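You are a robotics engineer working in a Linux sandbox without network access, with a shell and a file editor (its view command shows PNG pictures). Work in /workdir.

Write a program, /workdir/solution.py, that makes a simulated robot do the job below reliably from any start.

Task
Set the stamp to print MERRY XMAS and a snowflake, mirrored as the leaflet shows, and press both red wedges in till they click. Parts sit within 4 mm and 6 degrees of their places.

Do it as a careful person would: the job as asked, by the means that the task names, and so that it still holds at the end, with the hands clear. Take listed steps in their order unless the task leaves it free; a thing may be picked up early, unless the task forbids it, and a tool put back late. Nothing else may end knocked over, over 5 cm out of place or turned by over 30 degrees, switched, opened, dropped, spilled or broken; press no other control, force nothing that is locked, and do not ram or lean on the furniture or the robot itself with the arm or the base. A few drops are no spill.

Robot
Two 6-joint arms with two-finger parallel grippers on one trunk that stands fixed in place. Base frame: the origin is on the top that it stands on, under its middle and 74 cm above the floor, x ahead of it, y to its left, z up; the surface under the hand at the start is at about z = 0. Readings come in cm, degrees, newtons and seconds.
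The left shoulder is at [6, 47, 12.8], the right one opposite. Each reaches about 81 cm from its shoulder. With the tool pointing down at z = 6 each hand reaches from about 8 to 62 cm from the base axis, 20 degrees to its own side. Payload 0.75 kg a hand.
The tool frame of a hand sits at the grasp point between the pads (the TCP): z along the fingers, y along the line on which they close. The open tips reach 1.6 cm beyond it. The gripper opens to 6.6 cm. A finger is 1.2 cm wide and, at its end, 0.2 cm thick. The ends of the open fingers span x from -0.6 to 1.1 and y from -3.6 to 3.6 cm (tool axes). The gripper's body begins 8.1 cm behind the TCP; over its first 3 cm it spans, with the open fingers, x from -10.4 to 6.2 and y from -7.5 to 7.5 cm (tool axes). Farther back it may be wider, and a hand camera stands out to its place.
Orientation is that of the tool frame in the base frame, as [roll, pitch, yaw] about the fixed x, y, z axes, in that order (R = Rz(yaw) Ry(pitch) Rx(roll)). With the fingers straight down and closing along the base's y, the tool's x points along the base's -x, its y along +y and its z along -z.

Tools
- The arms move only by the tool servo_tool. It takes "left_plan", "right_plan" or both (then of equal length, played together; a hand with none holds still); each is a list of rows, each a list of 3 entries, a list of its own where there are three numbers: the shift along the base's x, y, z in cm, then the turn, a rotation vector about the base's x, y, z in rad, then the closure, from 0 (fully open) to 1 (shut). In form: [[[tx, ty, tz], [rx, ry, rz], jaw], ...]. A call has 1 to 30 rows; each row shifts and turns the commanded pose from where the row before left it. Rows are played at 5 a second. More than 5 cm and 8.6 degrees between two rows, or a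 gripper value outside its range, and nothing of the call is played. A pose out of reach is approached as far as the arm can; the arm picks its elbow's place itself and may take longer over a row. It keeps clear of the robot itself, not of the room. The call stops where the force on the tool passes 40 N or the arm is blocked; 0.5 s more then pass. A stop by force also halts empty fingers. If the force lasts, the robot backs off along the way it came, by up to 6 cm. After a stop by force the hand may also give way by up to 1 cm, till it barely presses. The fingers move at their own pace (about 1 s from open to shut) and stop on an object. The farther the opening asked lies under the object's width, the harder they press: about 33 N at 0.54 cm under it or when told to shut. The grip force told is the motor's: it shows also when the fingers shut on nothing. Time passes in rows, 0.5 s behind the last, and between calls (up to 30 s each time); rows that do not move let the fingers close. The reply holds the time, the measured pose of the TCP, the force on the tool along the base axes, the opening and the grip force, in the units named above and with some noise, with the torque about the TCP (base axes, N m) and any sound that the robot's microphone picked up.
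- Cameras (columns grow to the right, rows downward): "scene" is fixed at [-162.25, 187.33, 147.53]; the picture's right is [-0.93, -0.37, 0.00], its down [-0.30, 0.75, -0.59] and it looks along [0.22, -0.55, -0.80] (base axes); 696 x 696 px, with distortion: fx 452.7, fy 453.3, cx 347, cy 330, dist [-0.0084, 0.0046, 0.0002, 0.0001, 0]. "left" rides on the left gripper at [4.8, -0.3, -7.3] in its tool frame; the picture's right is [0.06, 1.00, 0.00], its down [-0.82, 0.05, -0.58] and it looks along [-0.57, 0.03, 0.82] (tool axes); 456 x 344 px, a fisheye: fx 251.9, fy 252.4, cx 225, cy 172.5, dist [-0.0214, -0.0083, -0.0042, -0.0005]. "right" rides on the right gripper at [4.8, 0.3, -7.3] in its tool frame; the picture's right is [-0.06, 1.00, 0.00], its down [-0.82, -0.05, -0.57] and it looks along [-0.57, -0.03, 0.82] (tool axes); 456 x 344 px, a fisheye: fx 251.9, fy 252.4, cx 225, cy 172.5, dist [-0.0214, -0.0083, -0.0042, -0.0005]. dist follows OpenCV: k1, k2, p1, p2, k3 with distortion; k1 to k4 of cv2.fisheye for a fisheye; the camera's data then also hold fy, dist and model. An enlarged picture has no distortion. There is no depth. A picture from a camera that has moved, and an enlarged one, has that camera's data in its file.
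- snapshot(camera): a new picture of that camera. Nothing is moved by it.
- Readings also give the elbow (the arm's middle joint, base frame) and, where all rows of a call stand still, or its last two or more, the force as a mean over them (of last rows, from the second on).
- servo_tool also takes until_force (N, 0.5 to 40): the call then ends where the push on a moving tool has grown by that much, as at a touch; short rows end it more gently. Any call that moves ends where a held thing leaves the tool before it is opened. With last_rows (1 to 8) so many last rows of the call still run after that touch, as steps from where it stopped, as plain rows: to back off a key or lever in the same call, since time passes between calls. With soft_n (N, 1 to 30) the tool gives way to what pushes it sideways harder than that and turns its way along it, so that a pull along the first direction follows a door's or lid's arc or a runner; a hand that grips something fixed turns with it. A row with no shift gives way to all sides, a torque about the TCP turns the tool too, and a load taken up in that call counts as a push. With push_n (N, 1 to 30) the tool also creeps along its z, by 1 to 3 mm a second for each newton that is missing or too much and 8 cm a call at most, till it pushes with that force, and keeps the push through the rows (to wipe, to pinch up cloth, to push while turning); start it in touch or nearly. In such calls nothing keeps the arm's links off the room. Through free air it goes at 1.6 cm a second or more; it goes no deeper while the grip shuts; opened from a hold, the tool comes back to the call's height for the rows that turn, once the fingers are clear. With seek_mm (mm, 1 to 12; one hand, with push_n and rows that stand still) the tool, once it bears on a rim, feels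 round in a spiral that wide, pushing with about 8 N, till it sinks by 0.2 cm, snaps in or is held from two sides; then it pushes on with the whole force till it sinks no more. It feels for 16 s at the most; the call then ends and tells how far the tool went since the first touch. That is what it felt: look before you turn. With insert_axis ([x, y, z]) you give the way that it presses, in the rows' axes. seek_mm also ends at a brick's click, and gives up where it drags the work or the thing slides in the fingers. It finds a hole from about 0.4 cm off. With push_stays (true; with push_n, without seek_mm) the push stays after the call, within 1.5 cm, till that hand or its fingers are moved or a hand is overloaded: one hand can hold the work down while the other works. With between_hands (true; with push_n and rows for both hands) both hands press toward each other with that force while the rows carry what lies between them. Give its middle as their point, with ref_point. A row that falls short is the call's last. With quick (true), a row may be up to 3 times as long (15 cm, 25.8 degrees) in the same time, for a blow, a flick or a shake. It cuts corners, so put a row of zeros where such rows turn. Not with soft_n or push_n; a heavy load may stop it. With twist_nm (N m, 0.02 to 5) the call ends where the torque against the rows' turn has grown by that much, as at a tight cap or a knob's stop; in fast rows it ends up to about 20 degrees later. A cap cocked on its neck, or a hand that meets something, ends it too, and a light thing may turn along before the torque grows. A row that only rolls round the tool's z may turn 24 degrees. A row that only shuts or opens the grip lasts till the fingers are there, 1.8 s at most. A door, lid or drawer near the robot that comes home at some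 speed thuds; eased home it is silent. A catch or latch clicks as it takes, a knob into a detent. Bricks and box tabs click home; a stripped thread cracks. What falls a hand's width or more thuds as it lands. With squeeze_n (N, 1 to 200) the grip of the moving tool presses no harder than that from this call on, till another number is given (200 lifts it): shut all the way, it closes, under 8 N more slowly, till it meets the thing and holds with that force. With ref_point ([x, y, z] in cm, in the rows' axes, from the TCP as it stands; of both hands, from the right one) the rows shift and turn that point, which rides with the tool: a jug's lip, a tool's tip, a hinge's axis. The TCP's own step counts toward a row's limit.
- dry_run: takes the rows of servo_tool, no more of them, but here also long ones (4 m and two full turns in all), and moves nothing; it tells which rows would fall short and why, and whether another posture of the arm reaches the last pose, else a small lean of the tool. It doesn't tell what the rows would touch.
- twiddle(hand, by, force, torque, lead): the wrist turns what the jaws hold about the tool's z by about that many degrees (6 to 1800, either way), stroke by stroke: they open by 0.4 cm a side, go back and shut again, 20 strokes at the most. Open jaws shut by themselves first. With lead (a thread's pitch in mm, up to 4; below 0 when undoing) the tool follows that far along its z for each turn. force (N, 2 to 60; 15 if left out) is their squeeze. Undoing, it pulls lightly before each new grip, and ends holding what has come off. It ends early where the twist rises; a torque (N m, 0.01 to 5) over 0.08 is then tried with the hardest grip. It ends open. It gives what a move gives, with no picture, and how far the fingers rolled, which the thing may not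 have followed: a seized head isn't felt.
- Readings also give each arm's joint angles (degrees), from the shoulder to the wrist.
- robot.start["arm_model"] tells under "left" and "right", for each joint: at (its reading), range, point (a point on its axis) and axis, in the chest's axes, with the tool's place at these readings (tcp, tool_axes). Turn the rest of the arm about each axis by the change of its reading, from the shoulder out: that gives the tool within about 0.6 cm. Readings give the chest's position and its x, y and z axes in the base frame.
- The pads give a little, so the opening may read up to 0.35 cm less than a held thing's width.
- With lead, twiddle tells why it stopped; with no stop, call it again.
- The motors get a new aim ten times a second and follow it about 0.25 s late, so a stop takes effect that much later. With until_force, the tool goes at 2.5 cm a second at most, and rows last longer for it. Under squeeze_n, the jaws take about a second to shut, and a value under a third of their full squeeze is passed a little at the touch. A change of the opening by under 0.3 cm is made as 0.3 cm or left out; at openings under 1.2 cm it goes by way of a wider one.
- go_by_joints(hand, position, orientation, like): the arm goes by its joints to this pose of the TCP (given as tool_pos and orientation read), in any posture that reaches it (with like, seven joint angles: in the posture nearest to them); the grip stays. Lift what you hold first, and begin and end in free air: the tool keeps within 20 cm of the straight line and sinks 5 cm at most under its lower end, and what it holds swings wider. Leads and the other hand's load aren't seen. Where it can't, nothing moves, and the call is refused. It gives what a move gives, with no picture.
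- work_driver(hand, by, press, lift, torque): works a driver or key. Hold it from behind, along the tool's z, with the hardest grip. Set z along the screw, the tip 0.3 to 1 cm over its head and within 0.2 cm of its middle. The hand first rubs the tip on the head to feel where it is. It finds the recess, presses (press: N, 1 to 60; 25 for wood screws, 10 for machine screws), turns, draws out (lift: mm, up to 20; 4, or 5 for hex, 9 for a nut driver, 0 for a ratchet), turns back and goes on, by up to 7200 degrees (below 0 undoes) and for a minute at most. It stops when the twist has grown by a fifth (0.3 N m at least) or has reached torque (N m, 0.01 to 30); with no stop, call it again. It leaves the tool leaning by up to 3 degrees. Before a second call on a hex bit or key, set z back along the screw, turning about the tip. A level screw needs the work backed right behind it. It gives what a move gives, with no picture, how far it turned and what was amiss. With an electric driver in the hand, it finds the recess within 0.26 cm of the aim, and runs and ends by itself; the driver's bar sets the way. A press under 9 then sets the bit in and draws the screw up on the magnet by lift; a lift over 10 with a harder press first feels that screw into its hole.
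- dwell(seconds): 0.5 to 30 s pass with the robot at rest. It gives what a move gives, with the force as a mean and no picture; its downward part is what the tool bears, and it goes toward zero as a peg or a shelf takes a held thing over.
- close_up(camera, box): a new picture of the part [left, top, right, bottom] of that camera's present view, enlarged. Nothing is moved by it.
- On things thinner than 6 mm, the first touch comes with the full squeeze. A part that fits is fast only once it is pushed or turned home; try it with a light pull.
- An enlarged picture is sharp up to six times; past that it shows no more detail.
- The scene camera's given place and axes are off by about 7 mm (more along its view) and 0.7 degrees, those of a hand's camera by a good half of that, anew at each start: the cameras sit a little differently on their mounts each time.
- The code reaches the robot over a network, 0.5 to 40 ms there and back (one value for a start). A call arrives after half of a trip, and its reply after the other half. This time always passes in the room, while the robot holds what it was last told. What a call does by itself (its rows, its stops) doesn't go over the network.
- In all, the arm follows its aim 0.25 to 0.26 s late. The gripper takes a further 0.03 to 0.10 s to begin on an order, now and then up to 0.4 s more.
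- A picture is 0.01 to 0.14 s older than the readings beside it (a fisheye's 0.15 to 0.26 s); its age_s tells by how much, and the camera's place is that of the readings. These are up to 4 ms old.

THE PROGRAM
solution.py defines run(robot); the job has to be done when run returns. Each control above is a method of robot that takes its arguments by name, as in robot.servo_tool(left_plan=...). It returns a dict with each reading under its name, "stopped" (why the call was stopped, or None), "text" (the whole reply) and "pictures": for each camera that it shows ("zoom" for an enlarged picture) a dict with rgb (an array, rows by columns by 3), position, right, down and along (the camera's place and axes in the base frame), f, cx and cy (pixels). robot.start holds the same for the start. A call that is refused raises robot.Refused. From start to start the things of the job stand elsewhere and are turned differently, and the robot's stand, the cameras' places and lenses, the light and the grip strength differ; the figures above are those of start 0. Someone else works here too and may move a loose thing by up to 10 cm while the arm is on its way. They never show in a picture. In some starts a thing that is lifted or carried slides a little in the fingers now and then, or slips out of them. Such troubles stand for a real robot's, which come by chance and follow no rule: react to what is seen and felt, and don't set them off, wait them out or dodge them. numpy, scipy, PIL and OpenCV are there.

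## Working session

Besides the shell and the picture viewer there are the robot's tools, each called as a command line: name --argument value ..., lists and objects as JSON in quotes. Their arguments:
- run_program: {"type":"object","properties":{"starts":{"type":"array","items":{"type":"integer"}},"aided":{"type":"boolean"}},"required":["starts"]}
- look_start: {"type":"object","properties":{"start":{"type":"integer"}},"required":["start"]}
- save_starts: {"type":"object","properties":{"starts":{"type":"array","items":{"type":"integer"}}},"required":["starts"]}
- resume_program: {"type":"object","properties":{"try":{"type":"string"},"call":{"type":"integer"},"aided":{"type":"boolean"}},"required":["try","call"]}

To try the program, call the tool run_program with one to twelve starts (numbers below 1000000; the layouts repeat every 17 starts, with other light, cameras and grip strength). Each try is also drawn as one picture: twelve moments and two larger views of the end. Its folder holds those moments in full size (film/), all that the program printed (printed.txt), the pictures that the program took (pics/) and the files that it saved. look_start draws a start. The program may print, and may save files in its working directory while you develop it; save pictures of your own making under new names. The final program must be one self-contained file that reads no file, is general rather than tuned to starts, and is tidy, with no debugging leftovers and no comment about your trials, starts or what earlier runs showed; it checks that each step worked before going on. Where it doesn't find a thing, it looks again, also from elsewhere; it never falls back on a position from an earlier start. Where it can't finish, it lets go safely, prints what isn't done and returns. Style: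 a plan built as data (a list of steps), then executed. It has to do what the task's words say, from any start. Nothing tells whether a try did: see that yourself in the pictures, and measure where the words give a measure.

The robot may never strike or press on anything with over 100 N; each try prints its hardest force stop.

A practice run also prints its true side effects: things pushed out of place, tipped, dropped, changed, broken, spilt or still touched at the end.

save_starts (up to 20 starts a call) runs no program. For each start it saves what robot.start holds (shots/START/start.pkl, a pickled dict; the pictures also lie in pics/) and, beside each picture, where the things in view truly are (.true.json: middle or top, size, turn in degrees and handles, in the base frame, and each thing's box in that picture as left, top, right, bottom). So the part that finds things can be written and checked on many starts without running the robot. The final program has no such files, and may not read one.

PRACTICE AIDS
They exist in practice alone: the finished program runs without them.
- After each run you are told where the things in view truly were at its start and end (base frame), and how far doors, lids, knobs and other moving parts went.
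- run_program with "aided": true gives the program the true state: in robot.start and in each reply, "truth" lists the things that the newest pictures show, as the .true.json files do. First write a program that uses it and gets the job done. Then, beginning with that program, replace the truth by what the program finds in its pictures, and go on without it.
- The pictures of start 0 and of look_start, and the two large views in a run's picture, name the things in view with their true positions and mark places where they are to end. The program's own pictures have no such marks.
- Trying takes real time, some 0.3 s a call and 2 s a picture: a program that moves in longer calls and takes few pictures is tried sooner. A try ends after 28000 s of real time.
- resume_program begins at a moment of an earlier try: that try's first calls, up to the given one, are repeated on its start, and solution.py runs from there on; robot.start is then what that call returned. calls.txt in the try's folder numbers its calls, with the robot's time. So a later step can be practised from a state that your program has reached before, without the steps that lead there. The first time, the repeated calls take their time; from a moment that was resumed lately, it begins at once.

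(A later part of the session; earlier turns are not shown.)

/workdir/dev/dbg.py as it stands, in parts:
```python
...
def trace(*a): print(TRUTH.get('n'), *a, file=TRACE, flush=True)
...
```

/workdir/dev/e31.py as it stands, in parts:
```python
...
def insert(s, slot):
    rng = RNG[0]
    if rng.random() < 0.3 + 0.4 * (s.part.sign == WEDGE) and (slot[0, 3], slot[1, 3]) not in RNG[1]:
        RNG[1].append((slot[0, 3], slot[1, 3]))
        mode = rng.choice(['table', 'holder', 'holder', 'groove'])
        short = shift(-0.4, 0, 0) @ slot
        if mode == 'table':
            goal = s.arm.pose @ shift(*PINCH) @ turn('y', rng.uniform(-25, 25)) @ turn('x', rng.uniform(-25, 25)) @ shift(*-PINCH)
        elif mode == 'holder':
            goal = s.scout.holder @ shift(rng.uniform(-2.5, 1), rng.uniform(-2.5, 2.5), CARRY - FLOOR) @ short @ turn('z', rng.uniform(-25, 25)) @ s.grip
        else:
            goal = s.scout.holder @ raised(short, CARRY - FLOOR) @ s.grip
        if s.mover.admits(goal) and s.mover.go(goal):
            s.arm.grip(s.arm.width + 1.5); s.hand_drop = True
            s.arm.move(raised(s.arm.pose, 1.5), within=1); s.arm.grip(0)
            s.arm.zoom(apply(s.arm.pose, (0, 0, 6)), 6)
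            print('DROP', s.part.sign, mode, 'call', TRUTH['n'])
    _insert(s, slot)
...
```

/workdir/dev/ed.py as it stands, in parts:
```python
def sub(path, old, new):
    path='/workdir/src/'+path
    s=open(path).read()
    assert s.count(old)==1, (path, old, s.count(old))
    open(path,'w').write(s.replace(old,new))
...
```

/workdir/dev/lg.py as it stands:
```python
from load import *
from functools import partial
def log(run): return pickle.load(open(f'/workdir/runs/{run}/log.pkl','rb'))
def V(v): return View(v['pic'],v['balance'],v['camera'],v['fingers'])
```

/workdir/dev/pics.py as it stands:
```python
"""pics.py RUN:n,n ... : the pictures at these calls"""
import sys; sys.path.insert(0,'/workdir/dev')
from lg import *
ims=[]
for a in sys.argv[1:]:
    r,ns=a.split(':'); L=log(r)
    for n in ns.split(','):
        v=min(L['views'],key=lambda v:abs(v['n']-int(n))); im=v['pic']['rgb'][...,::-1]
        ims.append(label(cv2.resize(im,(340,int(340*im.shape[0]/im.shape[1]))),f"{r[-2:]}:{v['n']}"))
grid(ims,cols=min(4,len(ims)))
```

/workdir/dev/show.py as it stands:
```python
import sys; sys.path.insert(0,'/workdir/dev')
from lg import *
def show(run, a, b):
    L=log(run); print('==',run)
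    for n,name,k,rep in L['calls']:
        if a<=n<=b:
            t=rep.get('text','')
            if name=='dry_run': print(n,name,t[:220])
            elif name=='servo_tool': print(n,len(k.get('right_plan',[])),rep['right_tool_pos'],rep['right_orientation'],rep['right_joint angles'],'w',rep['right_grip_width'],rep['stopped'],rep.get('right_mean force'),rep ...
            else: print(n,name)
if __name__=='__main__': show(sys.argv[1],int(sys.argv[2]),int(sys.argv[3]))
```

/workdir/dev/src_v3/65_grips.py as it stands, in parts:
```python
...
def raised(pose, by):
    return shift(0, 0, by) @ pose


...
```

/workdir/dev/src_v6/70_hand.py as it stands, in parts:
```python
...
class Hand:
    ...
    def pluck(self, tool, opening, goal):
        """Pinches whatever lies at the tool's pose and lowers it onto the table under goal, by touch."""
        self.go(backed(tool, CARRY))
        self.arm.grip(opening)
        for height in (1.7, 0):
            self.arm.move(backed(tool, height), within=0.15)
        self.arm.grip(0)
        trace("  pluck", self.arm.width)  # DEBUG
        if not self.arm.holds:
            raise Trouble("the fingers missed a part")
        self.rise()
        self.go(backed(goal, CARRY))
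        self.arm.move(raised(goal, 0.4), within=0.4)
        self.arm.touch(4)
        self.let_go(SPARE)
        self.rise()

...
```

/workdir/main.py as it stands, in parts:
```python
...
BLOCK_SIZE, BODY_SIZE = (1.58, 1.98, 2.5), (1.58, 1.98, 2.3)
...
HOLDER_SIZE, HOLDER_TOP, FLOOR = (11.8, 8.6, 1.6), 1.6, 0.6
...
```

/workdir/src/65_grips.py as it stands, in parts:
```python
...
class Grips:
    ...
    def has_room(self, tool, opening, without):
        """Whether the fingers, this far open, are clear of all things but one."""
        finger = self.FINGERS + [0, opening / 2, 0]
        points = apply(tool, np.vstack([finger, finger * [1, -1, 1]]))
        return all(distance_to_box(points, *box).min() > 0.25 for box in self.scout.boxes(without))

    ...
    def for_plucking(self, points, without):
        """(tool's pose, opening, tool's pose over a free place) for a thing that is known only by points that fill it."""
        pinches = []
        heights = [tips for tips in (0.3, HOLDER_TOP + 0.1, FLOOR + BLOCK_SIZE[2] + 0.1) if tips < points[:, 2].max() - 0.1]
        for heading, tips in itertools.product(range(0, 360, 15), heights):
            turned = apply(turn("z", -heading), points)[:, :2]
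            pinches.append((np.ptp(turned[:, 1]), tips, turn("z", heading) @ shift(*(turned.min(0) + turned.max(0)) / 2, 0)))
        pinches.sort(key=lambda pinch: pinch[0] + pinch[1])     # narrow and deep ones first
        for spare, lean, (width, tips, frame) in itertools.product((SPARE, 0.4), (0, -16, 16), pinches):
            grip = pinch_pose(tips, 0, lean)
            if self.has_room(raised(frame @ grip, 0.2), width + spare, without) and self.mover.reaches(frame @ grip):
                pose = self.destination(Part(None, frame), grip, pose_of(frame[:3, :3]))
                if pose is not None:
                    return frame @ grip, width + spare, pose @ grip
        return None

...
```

View /workdir/dev/a.png

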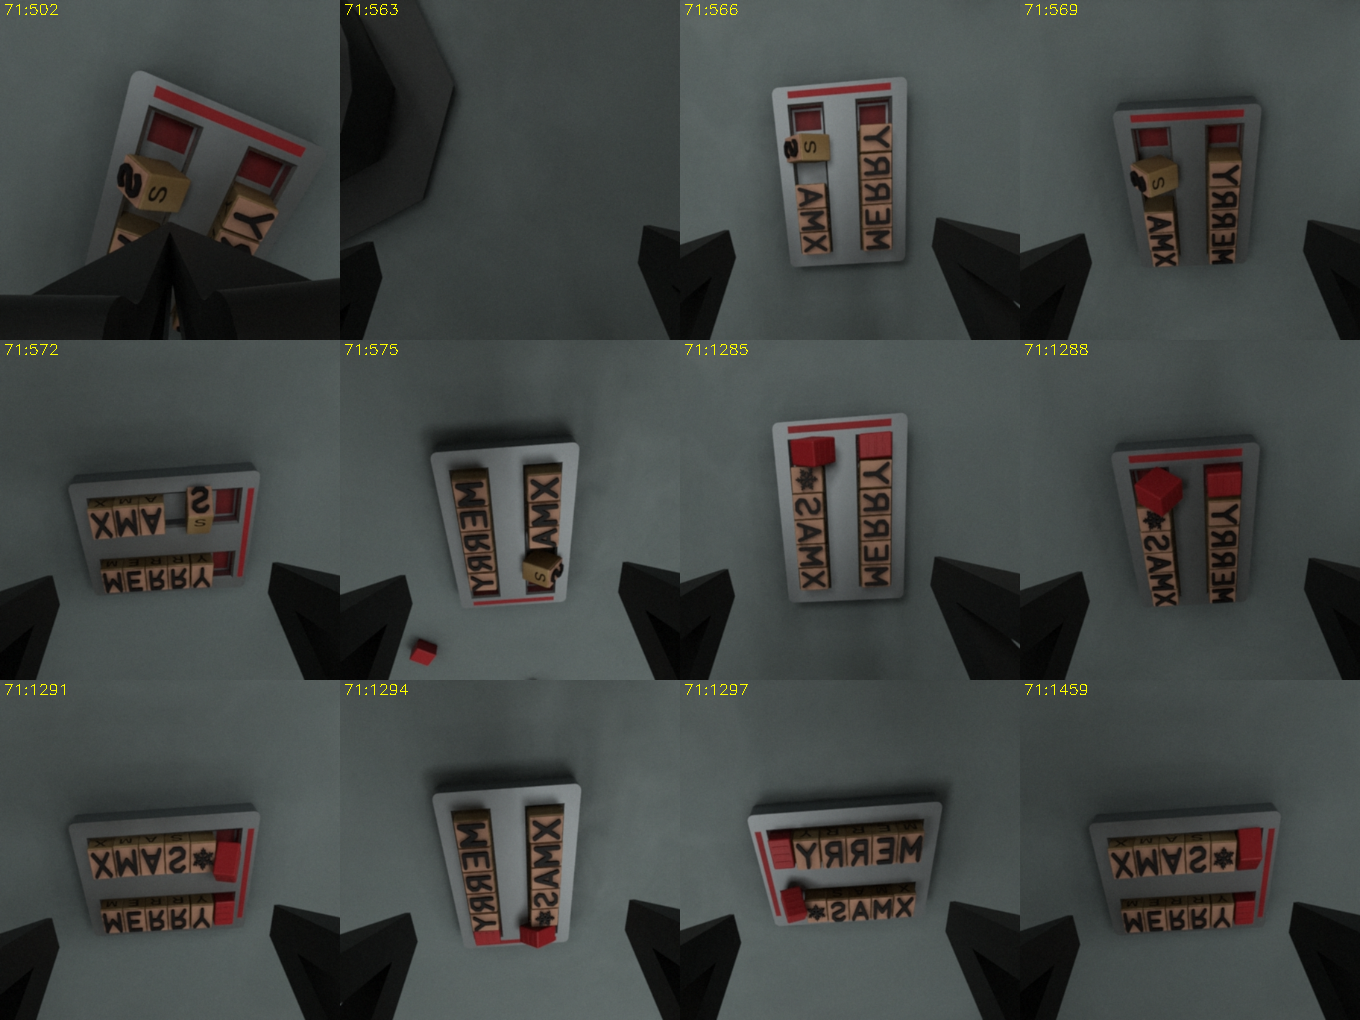

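```bash
cd /workdir && python3 - <<'E'
import sys; sys.path.insert(0,'dev')
from ed import *
sub('65_grips.py','''        heights = [tips for tips in (0.3, HOLDER_TOP + 0.1, FLOOR + BLOCK_SIZE[2] + 0.1) if tips < points[:, 2].max() - 0.1]
''','''        heights = [level + 0.2 for level in (0.1, HOLDER_TOP, FLOOR + BLOCK_SIZE[2]) if level < points[:, 2].max() - 0.2]
''')
sub('65_grips.py','''self.has_room(raised(frame @ grip, 0.2), width + spare, without)''','''self.has_room(raised(frame @ grip, 0.3), width + spare, without)''')
sub('70_hand.py','''trace("  pluck", self.arm.width)  # DEBUG''','''trace("  pluck", self.arm.width, round(tool[2, 3], 2), opening, self.scout.holder[2, 3])  # DEBUG''')
E
sed -i "s/mode = rng.choice(\['table', 'holder', 'holder', 'groove'\])/mode = rng.choice(['groove', 'holder', 'holder', 'groove'])/; s/0.3 + 0.4 \* (s.part.sign == WEDGE)/0.3 + 0.7 * (s.part.sign == WEDGE)/" dev/e31.py
dev/build.sh dev/e31.py
```

```text
1752 main.py
```

run_program --starts '[71,73,74,75,76,77]' --aided true

```text
start 71: the program ran to its end; ended at 1625 s after 1339 calls; force stops 0; side effects: none; picture: runs/029_start71/film.png
truly, at the start (base frame, cm): type holder middle [29.5, -21.5, 0.8], turned -94.0 degrees; letter m block middle [32.7, -11.4, 1.3], turned -153.0 degrees; letter e block middle [39.0, -37.7, 1.3], turned -164.0 degrees; letter r block middle [45.6, -1.2, 1.3], turned -100.0 degrees; letter r block middle [35.3, -34.8, 1.3], turned -82.0 degrees; letter y block middle [38.7, -28.4, 1.3], turned -3.0 degrees; letter x block middle [21.5, -24.9, 1.3], turned -69.0 degrees; letter m block middle [9.9, -23.7, 1.3], turned -96.0 degrees; letter a block middle [26.7, -30.5, 1.3], turned 10.0 degrees; letter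 s block middle [43.8, -27.8, 1.3], turned 136.0 degrees; snowflake block middle [13.7, -30.6, 1.3], turned -104.0 degrees; red wedge middle [29.0, -1.4, 0.7], turned -62.0 degrees; red wedge middle [39.4, -10.1, 0.7], turned -131.0 degrees; thick rainbow tag middle [40.5, 49.3, 2.3], turned -90.0 degrees; rainbow trimmings board middle [34.0, 46.0, 1.1], turned -90.0 degrees; sample card middle [43.5, 27.5, 0.5], turned -90.0 degrees
truly, at the end (base frame, cm): type holder middle [29.5, -21.6, 0.8], turned -93.0 degrees; letter m block middle [27.1, -23.8, 1.9], turned -93.0 degrees; letter e block middle [31.5, -24.1, 1.9], turned -93.0 degrees; letter r block middle [31.7, -20.9, 1.9], turned -93.0 degrees; letter r block middle [31.6, -22.5, 1.9], turned -93.0 degrees; letter y block middle [31.8, -19.4, 1.9], turned -93.0 degrees; letter x block middle [27.0, -25.4, 1.9], turned 87.0 degrees; letter m block middle [31.5, -25.7, 1.9], turned -93.0 degrees; letter a block middle [27.2, -22.3, 1.9], turned -93.0 degrees; letter s block middle [27.3, -20.7, 1.9], turned -93.0 degrees; snowflake block middle [27.4, -19.1, 1.9], turned 87.0 degrees; red wedge middle [27.5, -17.4, 1.7], turned -94.0 degrees; red wedge middle [31.9, -17.7, 1.7], turned 87.0 degrees; thick rainbow tag middle [40.5, 49.3, 2.3], turned -90.0 degrees; rainbow trimmings board middle [34.0, 46.0, 1.1], turned -90.0 degrees; sample card middle [43.5, 27.5, 0.5], turned -90.0 degrees
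DROP R holder call 205
While setting R in row 1: a part has slipped out.
   at call 207
DROP S holder call 557
While setting S in row 2: a part has slipped out.
   at call 559
DROP wedge holder call 935
While setting the wedge in row 1: a part has slipped out.
   at call 937
DROP wedge groove call 1154
While setting the wedge in row 2: a part has slipped out.
   at call 1156
While setting the wedge in row 2: stopped in row 5 (right hand): the held thing left the tool.
   at call 1242
The stamp is set and locked.
time 1624.6 calls 1339 pics 370 cpu 88

start 73: the program ran to its end; ended at 2401 s after 1924 calls; force stops 0; side effects: none; picture: runs/029_start73/film.png
truly, at the start (base frame, cm): type holder middle [39.8, -23.3, 0.8], turned -77.0 degrees; letter m block middle [25.2, -19.8, 1.3], turned 5.0 degrees; letter e block middle [27.7, -28.7, 1.3], turned -96.0 degrees; letter r block middle [12.8, -23.8, 1.3], turned -92.0 degrees; letter r block middle [40.2, -33.3, 1.3], turned -9.0 degrees; letter y block middle [43.9, -38.7, 1.3], turned -69.0 degrees; letter x block middle [45.6, -0.8, 1.3], turned 161.0 degrees; letter m block middle [32.9, -44.2, 1.3], turned 110.0 degrees; letter a block middle [21.7, -12.4, 1.3], turned 74.0 degrees; letter s block middle [16.9, -27.8, 1.3], turned 81.0 degrees; snowflake block middle [27.9, -42.6, 1.3], turned 118.0 degrees; red wedge middle [45.2, -43.6, 0.7], turned -81.0 degrees; thick rainbow tag middle [40.5, 49.3, 2.3], turned -90.0 degrees; rainbow trimmings board middle [34.0, 46.0, 1.1], turned -90.0 degrees; sample card middle [43.5, 27.5, 0.5], turned -90.0 degrees; stamp leaflet middle [59.5, -28.2, 13.3], turned -91.0 degrees
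truly, at the end (base frame, cm): type holder middle [42.8, -18.6, 0.8], turned -77.0 degrees; letter m block middle [41.2, -21.4, 1.9], turned -77.0 degrees; letter e block middle [45.5, -20.4, 1.9], turned -77.0 degrees; letter r block middle [44.8, -17.4, 1.9], turned -77.0 degrees; letter r block middle [45.1, -18.9, 1.9], turned -77.0 degrees; letter y block middle [44.4, -15.8, 1.9], turned -77.0 degrees; letter x block middle [41.5, -23.0, 1.9], turned -77.0 degrees; letter m block middle [45.8, -22.0, 1.9], turned -77.0 degrees; letter a block middle [40.8, -19.9, 1.9], turned -77.0 degrees; letter s block middle [40.5, -18.4, 1.9], turned -77.0 degrees; snowflake block middle [40.1, -16.8, 1.9], turned -77.0 degrees; red wedge middle [44.0, -14.1, 1.7], turned -77.0 degrees; red wedge middle [39.7, -15.1, 1.7], turned -78.0 degrees; thick rainbow tag middle [40.5, 49.3, 2.3], turned -90.0 degrees; rainbow trimmings board middle [34.0, 46.0, 1.1], turned -90.0 degrees; stamp leaflet middle [59.5, -28.2, 13.3], turned -91.0 degrees
While setting M in row 1: the holder is not where it was.
   at call 93
DROP M groove call 193
While setting M in row 1: a part has slipped out.
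   at call 195
DROP E groove call 393
While setting E in row 1: a part has slipped out.
   at call 395
DROP M holder call 937
While setting M in row 2: a part has slipped out.
   at call 939
DROP wedge holder call 1419
While setting the wedge in row 1: a part has slipped out.
   at call 1421
DROP wedge groove call 1745
While setting the wedge in row 2: a part has slipped out.
   at call 1747
The stamp is set and locked.
time 2400.7 calls 1924 pics 518 cpu 116

start 74: the program ran to its end; ended at 2212 s after 1783 calls; force stops 0; side effects: none; picture: runs/029_start74/film.png
truly, at the start (base frame, cm): type holder middle [20.1, -9.2, 0.8], turned -112.0 degrees; letter m block middle [32.1, -22.6, 1.3], turned -8.0 degrees; letter e block middle [46.8, -28.8, 1.3], turned -20.0 degrees; letter r block middle [38.3, -22.9, 1.3], turned -100.0 degrees; letter r block middle [41.3, -42.2, 1.3], turned -44.0 degrees; letter y block middle [21.7, -19.9, 1.3], turned -86.0 degrees; letter x block middle [44.6, -12.5, 1.3], turned 18.0 degrees; letter m block middle [41.6, -31.8, 1.3], turned 126.0 degrees; letter a block middle [27.1, -26.4, 1.3], turned 105.0 degrees; letter s block middle [30.8, -18.7, 1.3], turned -20.0 degrees; snowflake block middle [32.1, -40.5, 1.3], turned -32.0 degrees; red wedge middle [47.7, -24.5, 0.7], turned 140.0 degrees; red wedge middle [33.5, -1.0, 0.7], turned 134.0 degrees; gold joy topper middle [25.5, 9.0, 2.5], turned -90.0 degrees; thick burgundy tag middle [40.5, 5.7, 2.3], turned -90.0 degrees; burgundy trimmings board middle [34.0, 9.0, 1.1], turned -90.0 degrees
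truly, at the end (base frame, cm): type holder middle [20.1, -9.2, 0.8], turned -112.0 degrees; letter m block middle [20.7, -13.7, 1.9], turned -112.0 degrees; letter e block middle [21.3, -12.2, 1.9], turned -112.0 degrees; letter r block middle [22.5, -9.3, 1.9], turned -112.0 degrees; letter r block middle [21.9, -10.8, 1.9], turned -112.0 degrees; letter y block middle [23.1, -7.8, 1.9], turned -112.0 degrees; letter x block middle [16.7, -12.0, 1.9], turned -112.0 degrees; letter m block middle [17.2, -10.5, 1.9], turned -112.0 degrees; letter a block middle [17.8, -9.0, 1.9], turned -112.0 degrees; letter s block middle [18.4, -7.6, 1.9], turned 68.0 degrees; snowflake block middle [18.7, -6.0, 2.1], turned 68.0 degrees; red wedge middle [23.7, -6.2, 1.7], turned 68.0 degrees; red wedge middle [19.6, -4.6, 1.7], turned 68.0 degrees; rainbow trimmings board middle [34.0, 46.0, 1.1], turned -90.0 degrees; thick rainbow tag middle [40.5, 49.3, 2.3], turned -90.0 degrees; sample card middle [43.5, 27.5, 0.5], turned -90.0 degrees
DROP R groove call 173
While setting R in row 1: a part has slipped out.
   at call 175
DROP Y groove call 500
While setting Y in row 1: a part has slipped out.
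   at call 502
DROP wedge groove call 1062
While setting the wedge in row 1: a part has slipped out.
   at call 1064
DROP wedge groove call 1312
While setting the wedge in row 2: a part has slipped out.
   at call 1314
While setting the wedge in row 2: the fingers missed a part.
   at call 1407
While setting the wedge in row 2: the holder is not where it was.
   at call 1646
While checking the stamp: not every part sits in its place.
   at call 1738
While checking the stamp: not every part sits in its place.
   at call 1745
While checking the stamp: not every part sits in its place.
   at call 1752
While checking the stamp: not every part sits in its place.
   at call 1759
While checking the stamp: not every part sits in its place.
   at call 1766
While checking the stamp: not every part sits in its place.
   at call 1773
While checking the stamp: not every part sits in its place.
   at call 1780
Not done: checking the stamp.
time 2212.0 calls 1783 pics 476 cpu 130

start 75: the program ran to its end; ended at 1536 s after 1328 calls; force stops 0; side effects: none; picture: runs/029_start75/film.png
truly, at the start (base frame, cm): type holder middle [27.1, -35.1, 0.8], turned 101.0 degrees; letter m block middle [12.3, -21.9, 1.3], turned 173.0 degrees; letter e block middle [26.6, -5.4, 1.3], turned -56.0 degrees; letter r block middle [8.2, -29.4, 1.3], turned 155.0 degrees; letter r block middle [36.7, -42.2, 1.3], turned 172.0 degrees; letter y block middle [43.3, -39.5, 1.3], turned -41.0 degrees; letter x block middle [32.5, -18.5, 1.3], turned 29.0 degrees; letter m block middle [43.3, -56.2, 1.3], turned 124.0 degrees; letter a block middle [26.3, -24.9, 1.3], turned -70.0 degrees; letter s block middle [34.8, -11.6, 1.3], turned 146.0 degrees; snowflake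 block middle [25.0, -46.0, 1.3], turned 66.0 degrees; red wedge middle [17.0, -21.2, 0.7], turned -47.0 degrees; red wedge middle [41.7, -25.3, 0.7], turned -9.0 degrees; thick rainbow tag middle [40.5, 49.3, 2.3], turned -90.0 degrees; rainbow trimmings board middle [34.0, 46.0, 1.1], turned -90.0 degrees; sample card middle [43.5, 27.5, 0.5], turned -90.0 degrees
truly, at the end (base frame, cm): type holder middle [27.1, -35.1, 0.8], turned 101.0 degrees; letter m block middle [24.1, -31.6, 1.9], turned 101.0 degrees; letter e block middle [24.5, -33.2, 1.9], turned 101.0 degrees; letter r block middle [25.1, -36.3, 1.9], turned 101.0 degrees; letter r block middle [24.8, -34.7, 1.9], turned 101.0 degrees; letter y block middle [25.4, -37.9, 1.9], turned 101.0 degrees; letter x block middle [28.5, -30.8, 1.9], turned 101.0 degrees; letter m block middle [28.8, -32.3, 1.9], turned 101.0 degrees; letter a block middle [29.1, -33.9, 1.9], turned 101.0 degrees; letter s block middle [29.4, -35.4, 1.9], turned 101.0 degrees; snowflake block middle [29.7, -37.0, 1.9], turned 101.0 degrees; red wedge middle [33.2, -46.0, 1.3], turned -79.0 degrees; red wedge middle [41.7, -25.3, 0.7], turned -9.0 degrees; thick rainbow tag middle [40.5, 49.3, 2.3], turned -90.0 degrees; rainbow trimmings board middle [34.0, 46.0, 1.1], turned -90.0 degrees; sample card middle [43.5, 27.5, 0.5], turned -90.0 degrees
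While setting R in row 1: a part is not where it was.
   at call 151
DROP Y holder call 298
While setting Y in row 1: a part has slipped out.
   at call 300
DROP A holder call 574
While setting A in row 2: a part has slipped out.
   at call 576
DROP wedge groove call 956
While setting the wedge in row 1: a part has slipped out.
   at call 958
While setting the wedge in row 1: a part is not where it was.
   at call 1084
While setting the wedge in row 1: the fingers missed a part.
   at call 1166
While setting the wedge in row 1: a part is not where it was.
   at call 1193
While setting the wedge in row 1: a part is not where it was.
   at call 1218
While setting the wedge in row 1: the fingers missed a part.
   at call 1299
While setting the wedge in row 1: a part is not where it was.
   at call 1326
Not done: setting the wedge in row 1; pressing the wedge in row 1 till it clicks; setting the wedge in row 2; pressing the wedge in row 2 till it clicks; checking the stamp.
time 1535.6 calls 1328 pics 381 cpu 129

start 76: the program ran to its end; ended at 2161 s after 1724 calls; force stops 0; side effects: none; picture: runs/029_start76/film.png
truly, at the start (base frame, cm): type holder middle [31.7, -17.9, 0.8], turned -120.0 degrees; letter m block middle [29.8, -48.8, 1.3], turned -119.0 degrees; letter e block middle [40.1, -38.0, 1.3], turned -36.0 degrees; letter r block middle [19.1, -1.7, 1.3], turned 159.0 degrees; letter r block middle [22.1, -21.4, 1.3], turned -130.0 degrees; letter y block middle [14.7, -27.5, 1.3], turned 30.0 degrees; letter x block middle [43.3, -18.5, 1.3], turned -7.0 degrees; letter m block middle [31.8, -32.4, 1.3], turned -54.0 degrees; letter a block middle [14.0, -14.0, 1.3], turned 85.0 degrees; letter s block middle [44.7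, -10.7, 1.3], turned 89.0 degrees; snowflake block middle [17.4, -36.4, 1.3], turned 53.0 degrees; red wedge middle [25.6, -3.1, 0.7], turned 98.0 degrees; red wedge middle [33.5, -39.3, 0.7], turned 40.0 degrees; gold joy topper middle [25.5, 9.0, 2.5], turned -90.0 degrees; thick burgundy tag middle [40.5, 5.7, 2.3], turned -90.0 degrees; burgundy trimmings board middle [34.0, 9.0, 1.1], turned -90.0 degrees
truly, at the end (base frame, cm): type holder middle [31.7, -18.0, 0.8], turned -121.0 degrees; letter m block middle [28.6, -18.9, 1.9], turned -120.0 degrees; letter e block middle [32.3, -21.2, 1.9], turned -120.0 degrees; letter r block middle [34.0, -18.5, 1.9], turned -120.0 degrees; letter r block middle [33.1, -19.8, 1.9], turned -120.0 degrees; letter y block middle [34.7, -17.1, 1.9], turned -121.0 degrees; letter x block middle [27.8, -20.2, 1.9], turned 60.0 degrees; letter m block middle [31.5, -22.5, 1.9], turned -121.0 degrees; letter a block middle [29.4, -17.5, 1.9], turned -120.0 degrees; letter s block middle [30.2, -16.1, 1.9], turned -120.0 degrees; snowflake block middle [30.8, -14.6, 2.1], turned 60.0 degrees; red wedge middle [31.8, -13.4, 1.7], turned -121.0 degrees; red wedge middle [35.6, -15.6, 1.7], turned -120.0 degrees; rainbow trimmings board middle [34.0, 46.0, 1.1], turned -90.0 degrees; thick rainbow tag middle [40.5, 49.3, 2.3], turned -90.0 degrees; sample card middle [43.5, 27.5, 0.5], turned -90.0 degrees
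DROP M groove call 80
While setting M in row 1: a part has slipped out.
   at call 82
DROP Y groove call 394
While setting Y in row 1: a part has slipped out.
   at call 396
DROP S groove call 796
While setting S in row 2: a part has slipped out.
   at call 798
DROP * groove call 989
While setting * in row 2: a part has slipped out.
   at call 991
DROP wedge groove call 1336
While setting the wedge in row 2: a part has slipped out.
   at call 1338
While setting the wedge in row 2: the holder is not where it was.
   at call 1477
While setting the wedge in row 2: the holder is not where it was.
   at call 1534
While setting the wedge in row 2: the holder is not where it was.
   at call 1594
While checking the stamp: not every part sits in its place.
   at call 1679
While checking the stamp: not every part sits in its place.
   at call 1686
While checking the stamp: not every part sits in its place.
   at call 1693
While checking the stamp: not every part sits in its place.
   at call 1700
While checking the stamp: not every part sits in its place.
   at call 1707
While checking the stamp: not every part sits in its place.
   at call 1714
While checking the stamp: not every part sits in its place.
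   at call 1721
Not done: checking the stamp.
time 2161.1 calls 1724 pics 463 cpu 126

start 77: the program ran to its end; ended at 1881 s after 1536 calls; force stops 0; side effects: none; picture: runs/029_start77/film.png
truly, at the start (base frame, cm): type holder middle [34.0, -23.7, 0.8], turned 179.0 degrees; letter e block middle [42.9, -48.2, 1.3], turned 37.0 degrees; letter r block middle [20.1, -35.3, 1.3], turned -111.0 degrees; letter r block middle [35.7, -46.9, 1.3], turned -117.0 degrees; letter x block middle [27.7, -7.5, 1.3], turned -156.0 degrees; letter m block middle [30.2, -40.3, 1.3], turned 99.0 degrees; letter s block middle [24.1, -30.3, 1.3], turned -95.0 degrees; snowflake block middle [23.7, -21.5, 1.3], turned -97.0 degrees; red wedge middle [18.5, -47.6, 0.7], turned -152.0 degrees; red wedge middle [24.5, -37.5, 0.7], turned 11.0 degrees; thick rainbow tag middle [40.5, 44.3, 2.3], turned -90.0 degrees; rainbow trimmings board middle [34.0, 41.0, 1.1], turned -90.0 degrees; sample card middle [43.5, 22.5, 0.5], turned -90.0 degrees; stamp leaflet middle [61.4, -28.0, 13.3], turned -90.0 degrees; joy tag leaflet middle [62.6, 22.5, 13.3], turned -90.0 degrees; gold jewel middle [38.5, 8.0, 2.5], turned -90.0 degrees
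truly, at the end (base frame, cm): type holder middle [34.0, -23.7, 0.8], turned 179.0 degrees; letter m block middle [31.6, -21.4, 1.9], turned 179.0 degrees; letter e block middle [31.5, -25.8, 1.9], turned 179.0 degrees; letter r block middle [33.1, -25.8, 1.9], turned 179.0 degrees; letter r block middle [34.7, -25.9, 1.9], turned 179.0 degrees; letter y block middle [36.3, -25.9, 1.9], turned 179.0 degrees; letter x block middle [30.0, -21.4, 1.9], turned -1.0 degrees; letter m block middle [30.0, -25.8, 1.9], turned 179.0 degrees; letter a block middle [33.2, -21.5, 1.9], turned 179.0 degrees; letter s block middle [34.8, -21.5, 1.9], turned -1.0 degrees; snowflake block middle [36.4, -21.5, 1.9], turned -1.0 degrees; red wedge middle [38.1, -21.5, 1.7], turned 179.0 degrees; red wedge middle [38.0, -25.9, 1.7], turned 0.0 degrees; thick rainbow tag middle [40.5, 44.3, 2.3], turned -90.0 degrees; rainbow trimmings board middle [34.0, 41.0, 1.1], turned -90.0 degrees; stamp leaflet middle [61.4, -28.0, 13.3], turned -90.0 degrees
DROP M groove call 317
While setting M in row 2: a part has slipped out.
   at call 319
DROP * groove call 685
While setting * in row 2: a part has slipped out.
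   at call 687
DROP wedge groove call 1064
While setting the wedge in row 1: a part has slipped out.
   at call 1066
DROP wedge holder call 1377
While setting the wedge in row 2: a part has slipped out.
   at call 1379
The stamp is set and locked.
time 1880.6 calls 1536 pics 405 cpu 105
```

```bash
cd /workdir && for s in 74 76; do echo == $s; awk '/DROP wedge/{c++} c>=1' runs/029_start$s/trace.txt | grep -E "stray|pluck|DROP|While|seated \*|survey|     h 0\.[0-5]" | head -50; done; echo == 75; awk '/DROP wedge/{c++} c>=1' runs/029_start75/trace.txt | grep -v touch | head -70
```

```text
== 74
DROP wedge groove call 1062
While setting the wedge in row 1: a part has slipped out.
1123 survey w
1140   stray 543 472 [-5.52  0.73  1.8 ] [-3.27  3.48  4.32]
1149   pluck 1.92 3.4 3.561922839417987 0.04037665011831248
1196 survey ww
DROP wedge groove call 1312
While setting the wedge in row 2: a part has slipped out.
1378 survey 
1395   stray 328 309 [-5.48 -3.53  1.83] [-3.22 -0.78  3.85]
1407   pluck 0.0 3.4 3.7354297654402004 0.007558519283270797
While setting the wedge in row 2: the fingers missed a part.
1467 survey 
1484   stray 320 305 [-5.47 -3.55  1.82] [-3.21 -0.8   3.84]
1491   pluck 2.7 3.4 3.734498394081607 0.026275773521651186
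1514 survey w
1642      h 0.51 43 [0.02 0.01 0.03] [ 0.01 -0.03 -0.01]
1644      h 0.52 75 [0.01 0.01 0.02] [-0.02  0.01  0.03]
1646      h 0.48 69 [0.02 0.01 0.03] [-0.02 -0.03  0.08]
While setting the wedge in row 2: the holder is not where it was.
1650 survey 
1698      h 0.56 50 [0.02 0.01 0.03] [ 0.03  0.02 -0.  ]
1738   seated * 0.0 0 [ 0. -0.  0.] [ 0. -0. -0.]
While checking the stamp: not every part sits in its place.
1745   seated * 0.0 0 [ 0. -0.  0.] [-0. -0.  0.]
While checking the stamp: not every part sits in its place.
1752   seated * 0.0 0 [-0.  0.  0.] [-0.  0.  0.]
While checking the stamp: not every part sits in its place.
1759   seated * 0.0 0 [-0.  0.  0.] [ 0. -0. -0.]
While checking the stamp: not every part sits in its place.
1766   seated * 0.0 0 [-0.  0.  0.] [-0.  0.  0.]
While checking the stamp: not every part sits in its place.
1773   seated * 0.0 0 [-0.  0.  0.] [0. 0. 0.]
While checking the stamp: not every part sits in its place.
1780   seated * 0.15 9 [-0.03 -0.04  0.  ] [ 0.5 -0.  -0.1]
While checking the stamp: not every part sits in its place.
== 76
DROP wedge groove call 1336
While setting the wedge in row 2: a part has slipped out.
1399 survey 
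1416   stray 321 304 [-5.52 -3.27  1.86] [-3.27 -0.27  3.87]
1423   pluck 1.96 3.4 3.832205965241601 0.02680799096074725
1450 survey w
1475      h 0.5 84 [0.01 0.01 0.02] [-0.01  0.   -0.01]
1477      h 0.48 55 [0.02 0.01 0.02] [0.01 0.   0.01]
While setting the wedge in row 2: the holder is not where it was.
1484 survey 
1532      h 0.59 85 [0.01 0.01 0.02] [ 0.    0.   -0.04]
1534      h 0.44 45 [0.02 0.01 0.03] [ 0.05  0.06 -0.02]
While setting the wedge in row 2: the holder is not where it was.
1541 survey 
1588      h 0.55 121 [0.01 0.01 0.02] [-0.03 -0.01  0.03]
1590      h 0.58 84 [0.01 0.01 0.02] [ 0.01 -0.01 -0.  ]
1592      h 0.55 63 [0.02 0.01 0.03] [-0.    0.01 -0.  ]
1594      h 0.41 52 [0.02 0.01 0.03] [-0.    0.07 -0.03]
While setting the wedge in row 2: the holder is not where it was.
1598 survey 
1650      h 0.58 88 [0.01 0.01 0.02] [-0.02  0.02  0.01]
1656      h 0.58 71 [0.02 0.01 0.02] [-0.03  0.01 -0.02]
1662      h 0.56 70 [0.02 0.01 0.02] [0.03 0.05 0.03]
1679   seated * 0.0 0 [-0.  0.  0.] [ 0. -0.  0.]
While checking the stamp: not every part sits in its place.
1686   seated * 0.0 0 [ 0. -0. -0.] [-0.  0.  0.]
While checking the stamp: not every part sits in its place.
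1693   seated * 0.0 0 [ 0. -0.  0.] [-0.  0.  0.]
While checking the stamp: not every part sits in its place.
1700   seated * 0.0 0 [-0. -0.  0.] [-0. -0. -0.]
While checking the stamp: not every part sits in its place.
1707   seated * 0.0 0 [ 0. -0.  0.] [-0. -0.  0.]
While checking the stamp: not every part sits in its place.
1714   seated * 0.0 0 [0. 0. 0.] [-0.  0. -0.]
While checking the stamp: not every part sits in its place.
1721   seated * 0.0 0 [ 0. -0. -0.] [-0. -0.  0.]
While checking the stamp: not every part sits in its place.
== 75
DROP wedge groove call 956
While setting the wedge in row 1: a part has slipped out.
   at call 958
1019 survey w
1022      h 0.81 257 [0.01 0.01 0.02] [-0.02 -0.02 -0.01]
1025      h 0.81 326 [0.02 0.01 0.02] [0.02 0.08 0.07]
1028      h 0.71 197 [0.01 0.02 0.02] [ 0.02 -0.04 -0.05]
1032      h 0.64 209 [0.02 0.01 0.03] [-0.04 -0.03 -0.04]
1035      h 0.68 195 [0.01 0.02 0.02] [ 0.04 -0.02 -0.02]
1035   stray 407 326 [-5.48  0.25  1.92] [-3.23  3.51  3.93]
1043   pluck 2.88 3.4 3.9458996271767237 -0.018075849498095965
1081 survey ww
While setting the wedge in row 1: a part is not where it was.
   at call 1084
1142 survey w
1146      h 0.83 265 [0.01 0.01 0.02] [-0.01 -0.01 -0.02]
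1149      h 0.87 352 [0.01 0.01 0.02] [0.02 0.03 0.04]
1152      h 0.72 202 [0.01 0.02 0.02] [-0.04 -0.03 -0.04]
1156      h 0.71 231 [0.02 0.01 0.03] [-0.   -0.02 -0.02]
1159      h 0.74 204 [0.01 0.02 0.02] [-0.   -0.    0.01]
1159   stray 124 64 [-5.49 -3.06  1.89] [-3.48 -0.56  2.91]
1166   pluck 0.0 3.4 3.336795845932832 0.0009079454794760278
While setting the wedge in row 1: the fingers missed a part.
   at call 1166
1190 survey ww
While setting the wedge in row 1: a part is not where it was.
   at call 1193
1215 survey ww
While setting the wedge in row 1: a part is not where it was.
   at call 1218
1276 survey w
1280      h 0.84 273 [0.01 0.01 0.02] [-0.01 -0.02 -0.  ]
1283      h 0.86 350 [0.01 0.01 0.02] [0.03 0.01 0.05]
1286      h 0.74 207 [0.01 0.02 0.02] [-0.01 -0.01 -0.04]
1290      h 0.7 231 [0.02 0.01 0.03] [-0.   -0.03 -0.06]
1293      h 0.77 310 [0.01 0.02 0.02] [-0.   -0.    0.07]
1293   stray 117 62 [-5.46 -3.02  1.83] [-3.45 -0.52  2.86]
1299   pluck 0.0 3.4 3.3378923307239234 0.03526913215993317
While setting the wedge in row 1: the fingers missed a part.
   at call 1299
1323 survey ww
While setting the wedge in row 1: a part is not where it was.
   at call 1326
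Not done: setting the wedge in row 1; pressing the wedge in row 1 till it clicks; setting the wedge in row 2; pressing the wedge in row 2 till it clicks; checking the stamp.
time 1535.6 calls 1328 pics 381 cpu 129
```

```bash
cd /workdir && python3 dev/pics.py 029_start74:1383,1386,1473,1479,1510,1738 029_start76:1404,1410,1445,1679 029_start75:1022,1025,1084,1193,1218,1326; grep -E "^(1[0-9]{3}) " runs/029_start75/trace.txt | sed -n 1,5p; python3 dev/show.py 029_start74 1400 1409;  python3 dev/show.py 029_start74 1486 1495
```

```text
1019 survey w
1022      h 0.81 257 [0.01 0.01 0.02] [-0.02 -0.02 -0.01]
1025      h 0.81 326 [0.02 0.01 0.02] [0.02 0.08 0.07]
1028      h 0.71 197 [0.01 0.02 0.02] [ 0.02 -0.04 -0.05]
1032      h 0.64 209 [0.02 0.01 0.03] [-0.04 -0.03 -0.04]
== 029_start74
1400 5 [19.77, -4.49, 5.5] [177.3, -0.6, -120.8] [70.8, 23.5, 0.0, 91.1, 3.0, 65.5, 10.3] w 3.69 None [0.22, 1.0, 1.6] 
1401 5 [19.73, -4.61, 5.06] [177.5, -1.3, -120.8] [70.8, 24.1, 0.0, 91.1, 3.0, 65.7, 10.3] w 3.69 None [-1.73, -4.64, 0.03] 
1402 5 [19.88, -4.18, 5.29] [177.5, -1.4, -120.7] [70.8, 24.7, 0.0, 89.5, 3.0, 66.6, 10.3] w 3.69 None [-1.99, -4.97, -0.42] 
1403 5 [19.95, -4.06, 3.72] [177.3, -0.6, -120.9] [70.8, 25.7, 0.0, 91.1, 3.1, 63.2, 10.3] w 3.69 None [0.27, 0.74, 1.55] 
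1404 5 [19.82, -4.4, 3.41] [177.4, -1.0, -120.9] [70.8, 25.7, 0.0, 92.0, 3.1, 62.9, 10.3] w 3.69 None [1.7, 5.34, -0.71] 
1405 5 [19.77, -4.41, 3.45] [177.3, -1.1, -121.0] [70.8, 25.6, 0.0, 92.0, 3.3, 63.0, 10.3] w 3.69 None [-0.24, 0.29, -1.94] 
1406 5 [19.89, -4.16, 3.74] [177.3, -0.7, -121.0] [70.8, 25.6, 0.0, 91.4, 3.2, 63.2, 10.3] w 3.69 None [-0.29, -0.76, -1.64] 
1407 3 [20.19, -3.55, 5.11] [176.6, 1.3, -121.2] [70.5, 24.4, 0.0, 90.5, 3.5, 63.2, 10.1] w 0.0 stopped in row 1 (right hand): the held thing left the tool; the commanded pose is now the measured one [-0.5, -0.82, 2.39] 
1408 3 [20.02, -3.43, 5.12] [176.3, 1.4, -121.2] [70.7, 24.4, 0.0, 90.5, 3.8, 63.1, 10.1] w 1.11 None [-0.05, 1.27, 0.45] 
1409 6 [19.99, -3.77, 8.43] [176.9, -0.4, -120.5] [70.7, 22.6, 0.0, 86.5, 3.3, 70.8, 10.1] w 1.11 None [0.26, -0.06, -2.48] 
== 029_start74
1486 20 [19.54, -4.83, 7.37] [179.2, -3.5, -120.5] [71.5, 23.4, 0.0, 87.4, 1.6, 72.5, 11.5] w 6.6 None [-0.86, -4.45, -0.12] 
1487 5 [19.8, -3.93, 8.05] [177.5, -0.1, -120.5] [71.1, 22.3, 0.0, 87.7, 2.6, 69.6, 10.7] w 6.6 None [1.19, 5.54, 0.16] 
1488 3 [19.78, -3.94, 8.06] [177.4, -0.1, -120.4] [71.1, 22.3, 0.0, 87.8, 2.7, 69.6, 10.6] w 3.69 None [1.29, 4.69, -0.26] 
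1489 5 [19.76, -4.29, 5.37] [177.7, -1.1, -120.9] [71.0, 24.3, 0.0, 90.1, 2.7, 66.4, 10.8] w 3.69 None [0.22, 0.97, 1.25] 
1490 5 [19.85, -4.44, 3.6] [178.0, -1.1, -121.4] [71.0, 25.5, 0.0, 91.8, 2.4, 63.4, 11.3] w 3.69 None [0.39, 1.0, 1.56] 
1491 3 [19.82, -4.51, 3.39] [178.0, -0.9, -121.5] [71.0, 25.5, 0.0, 92.2, 2.5, 62.8, 11.3] w 2.7 None [0.47, 2.25, 1.82] 
1492 6 [19.73, -4.75, 7.48] [178.0, -1.5, -121.2] [71.0, 22.2, 0.0, 89.1, 2.4, 69.8, 11.3] w 2.7 None [-0.83, -0.4, -2.47] 
1493 dry_run every row is in reach
1494 9 [29.34, -12.2, 8.19] [177.0, -0.2, -120.8] [54.7, 16.9, 0.0, 96.0, 3.3, 67.7, -5.8] w 2.7 None [2.88, 4.13, -0.38] 
1495 6 [29.27, -12.34, 4.12] [176.9, -0.6, -120.7] [54.7, 20.2, 0.0, 99.4, 3.4, 61.3, -6.4] w 2.7 None [0.21, 0.96, 1.57] 
```

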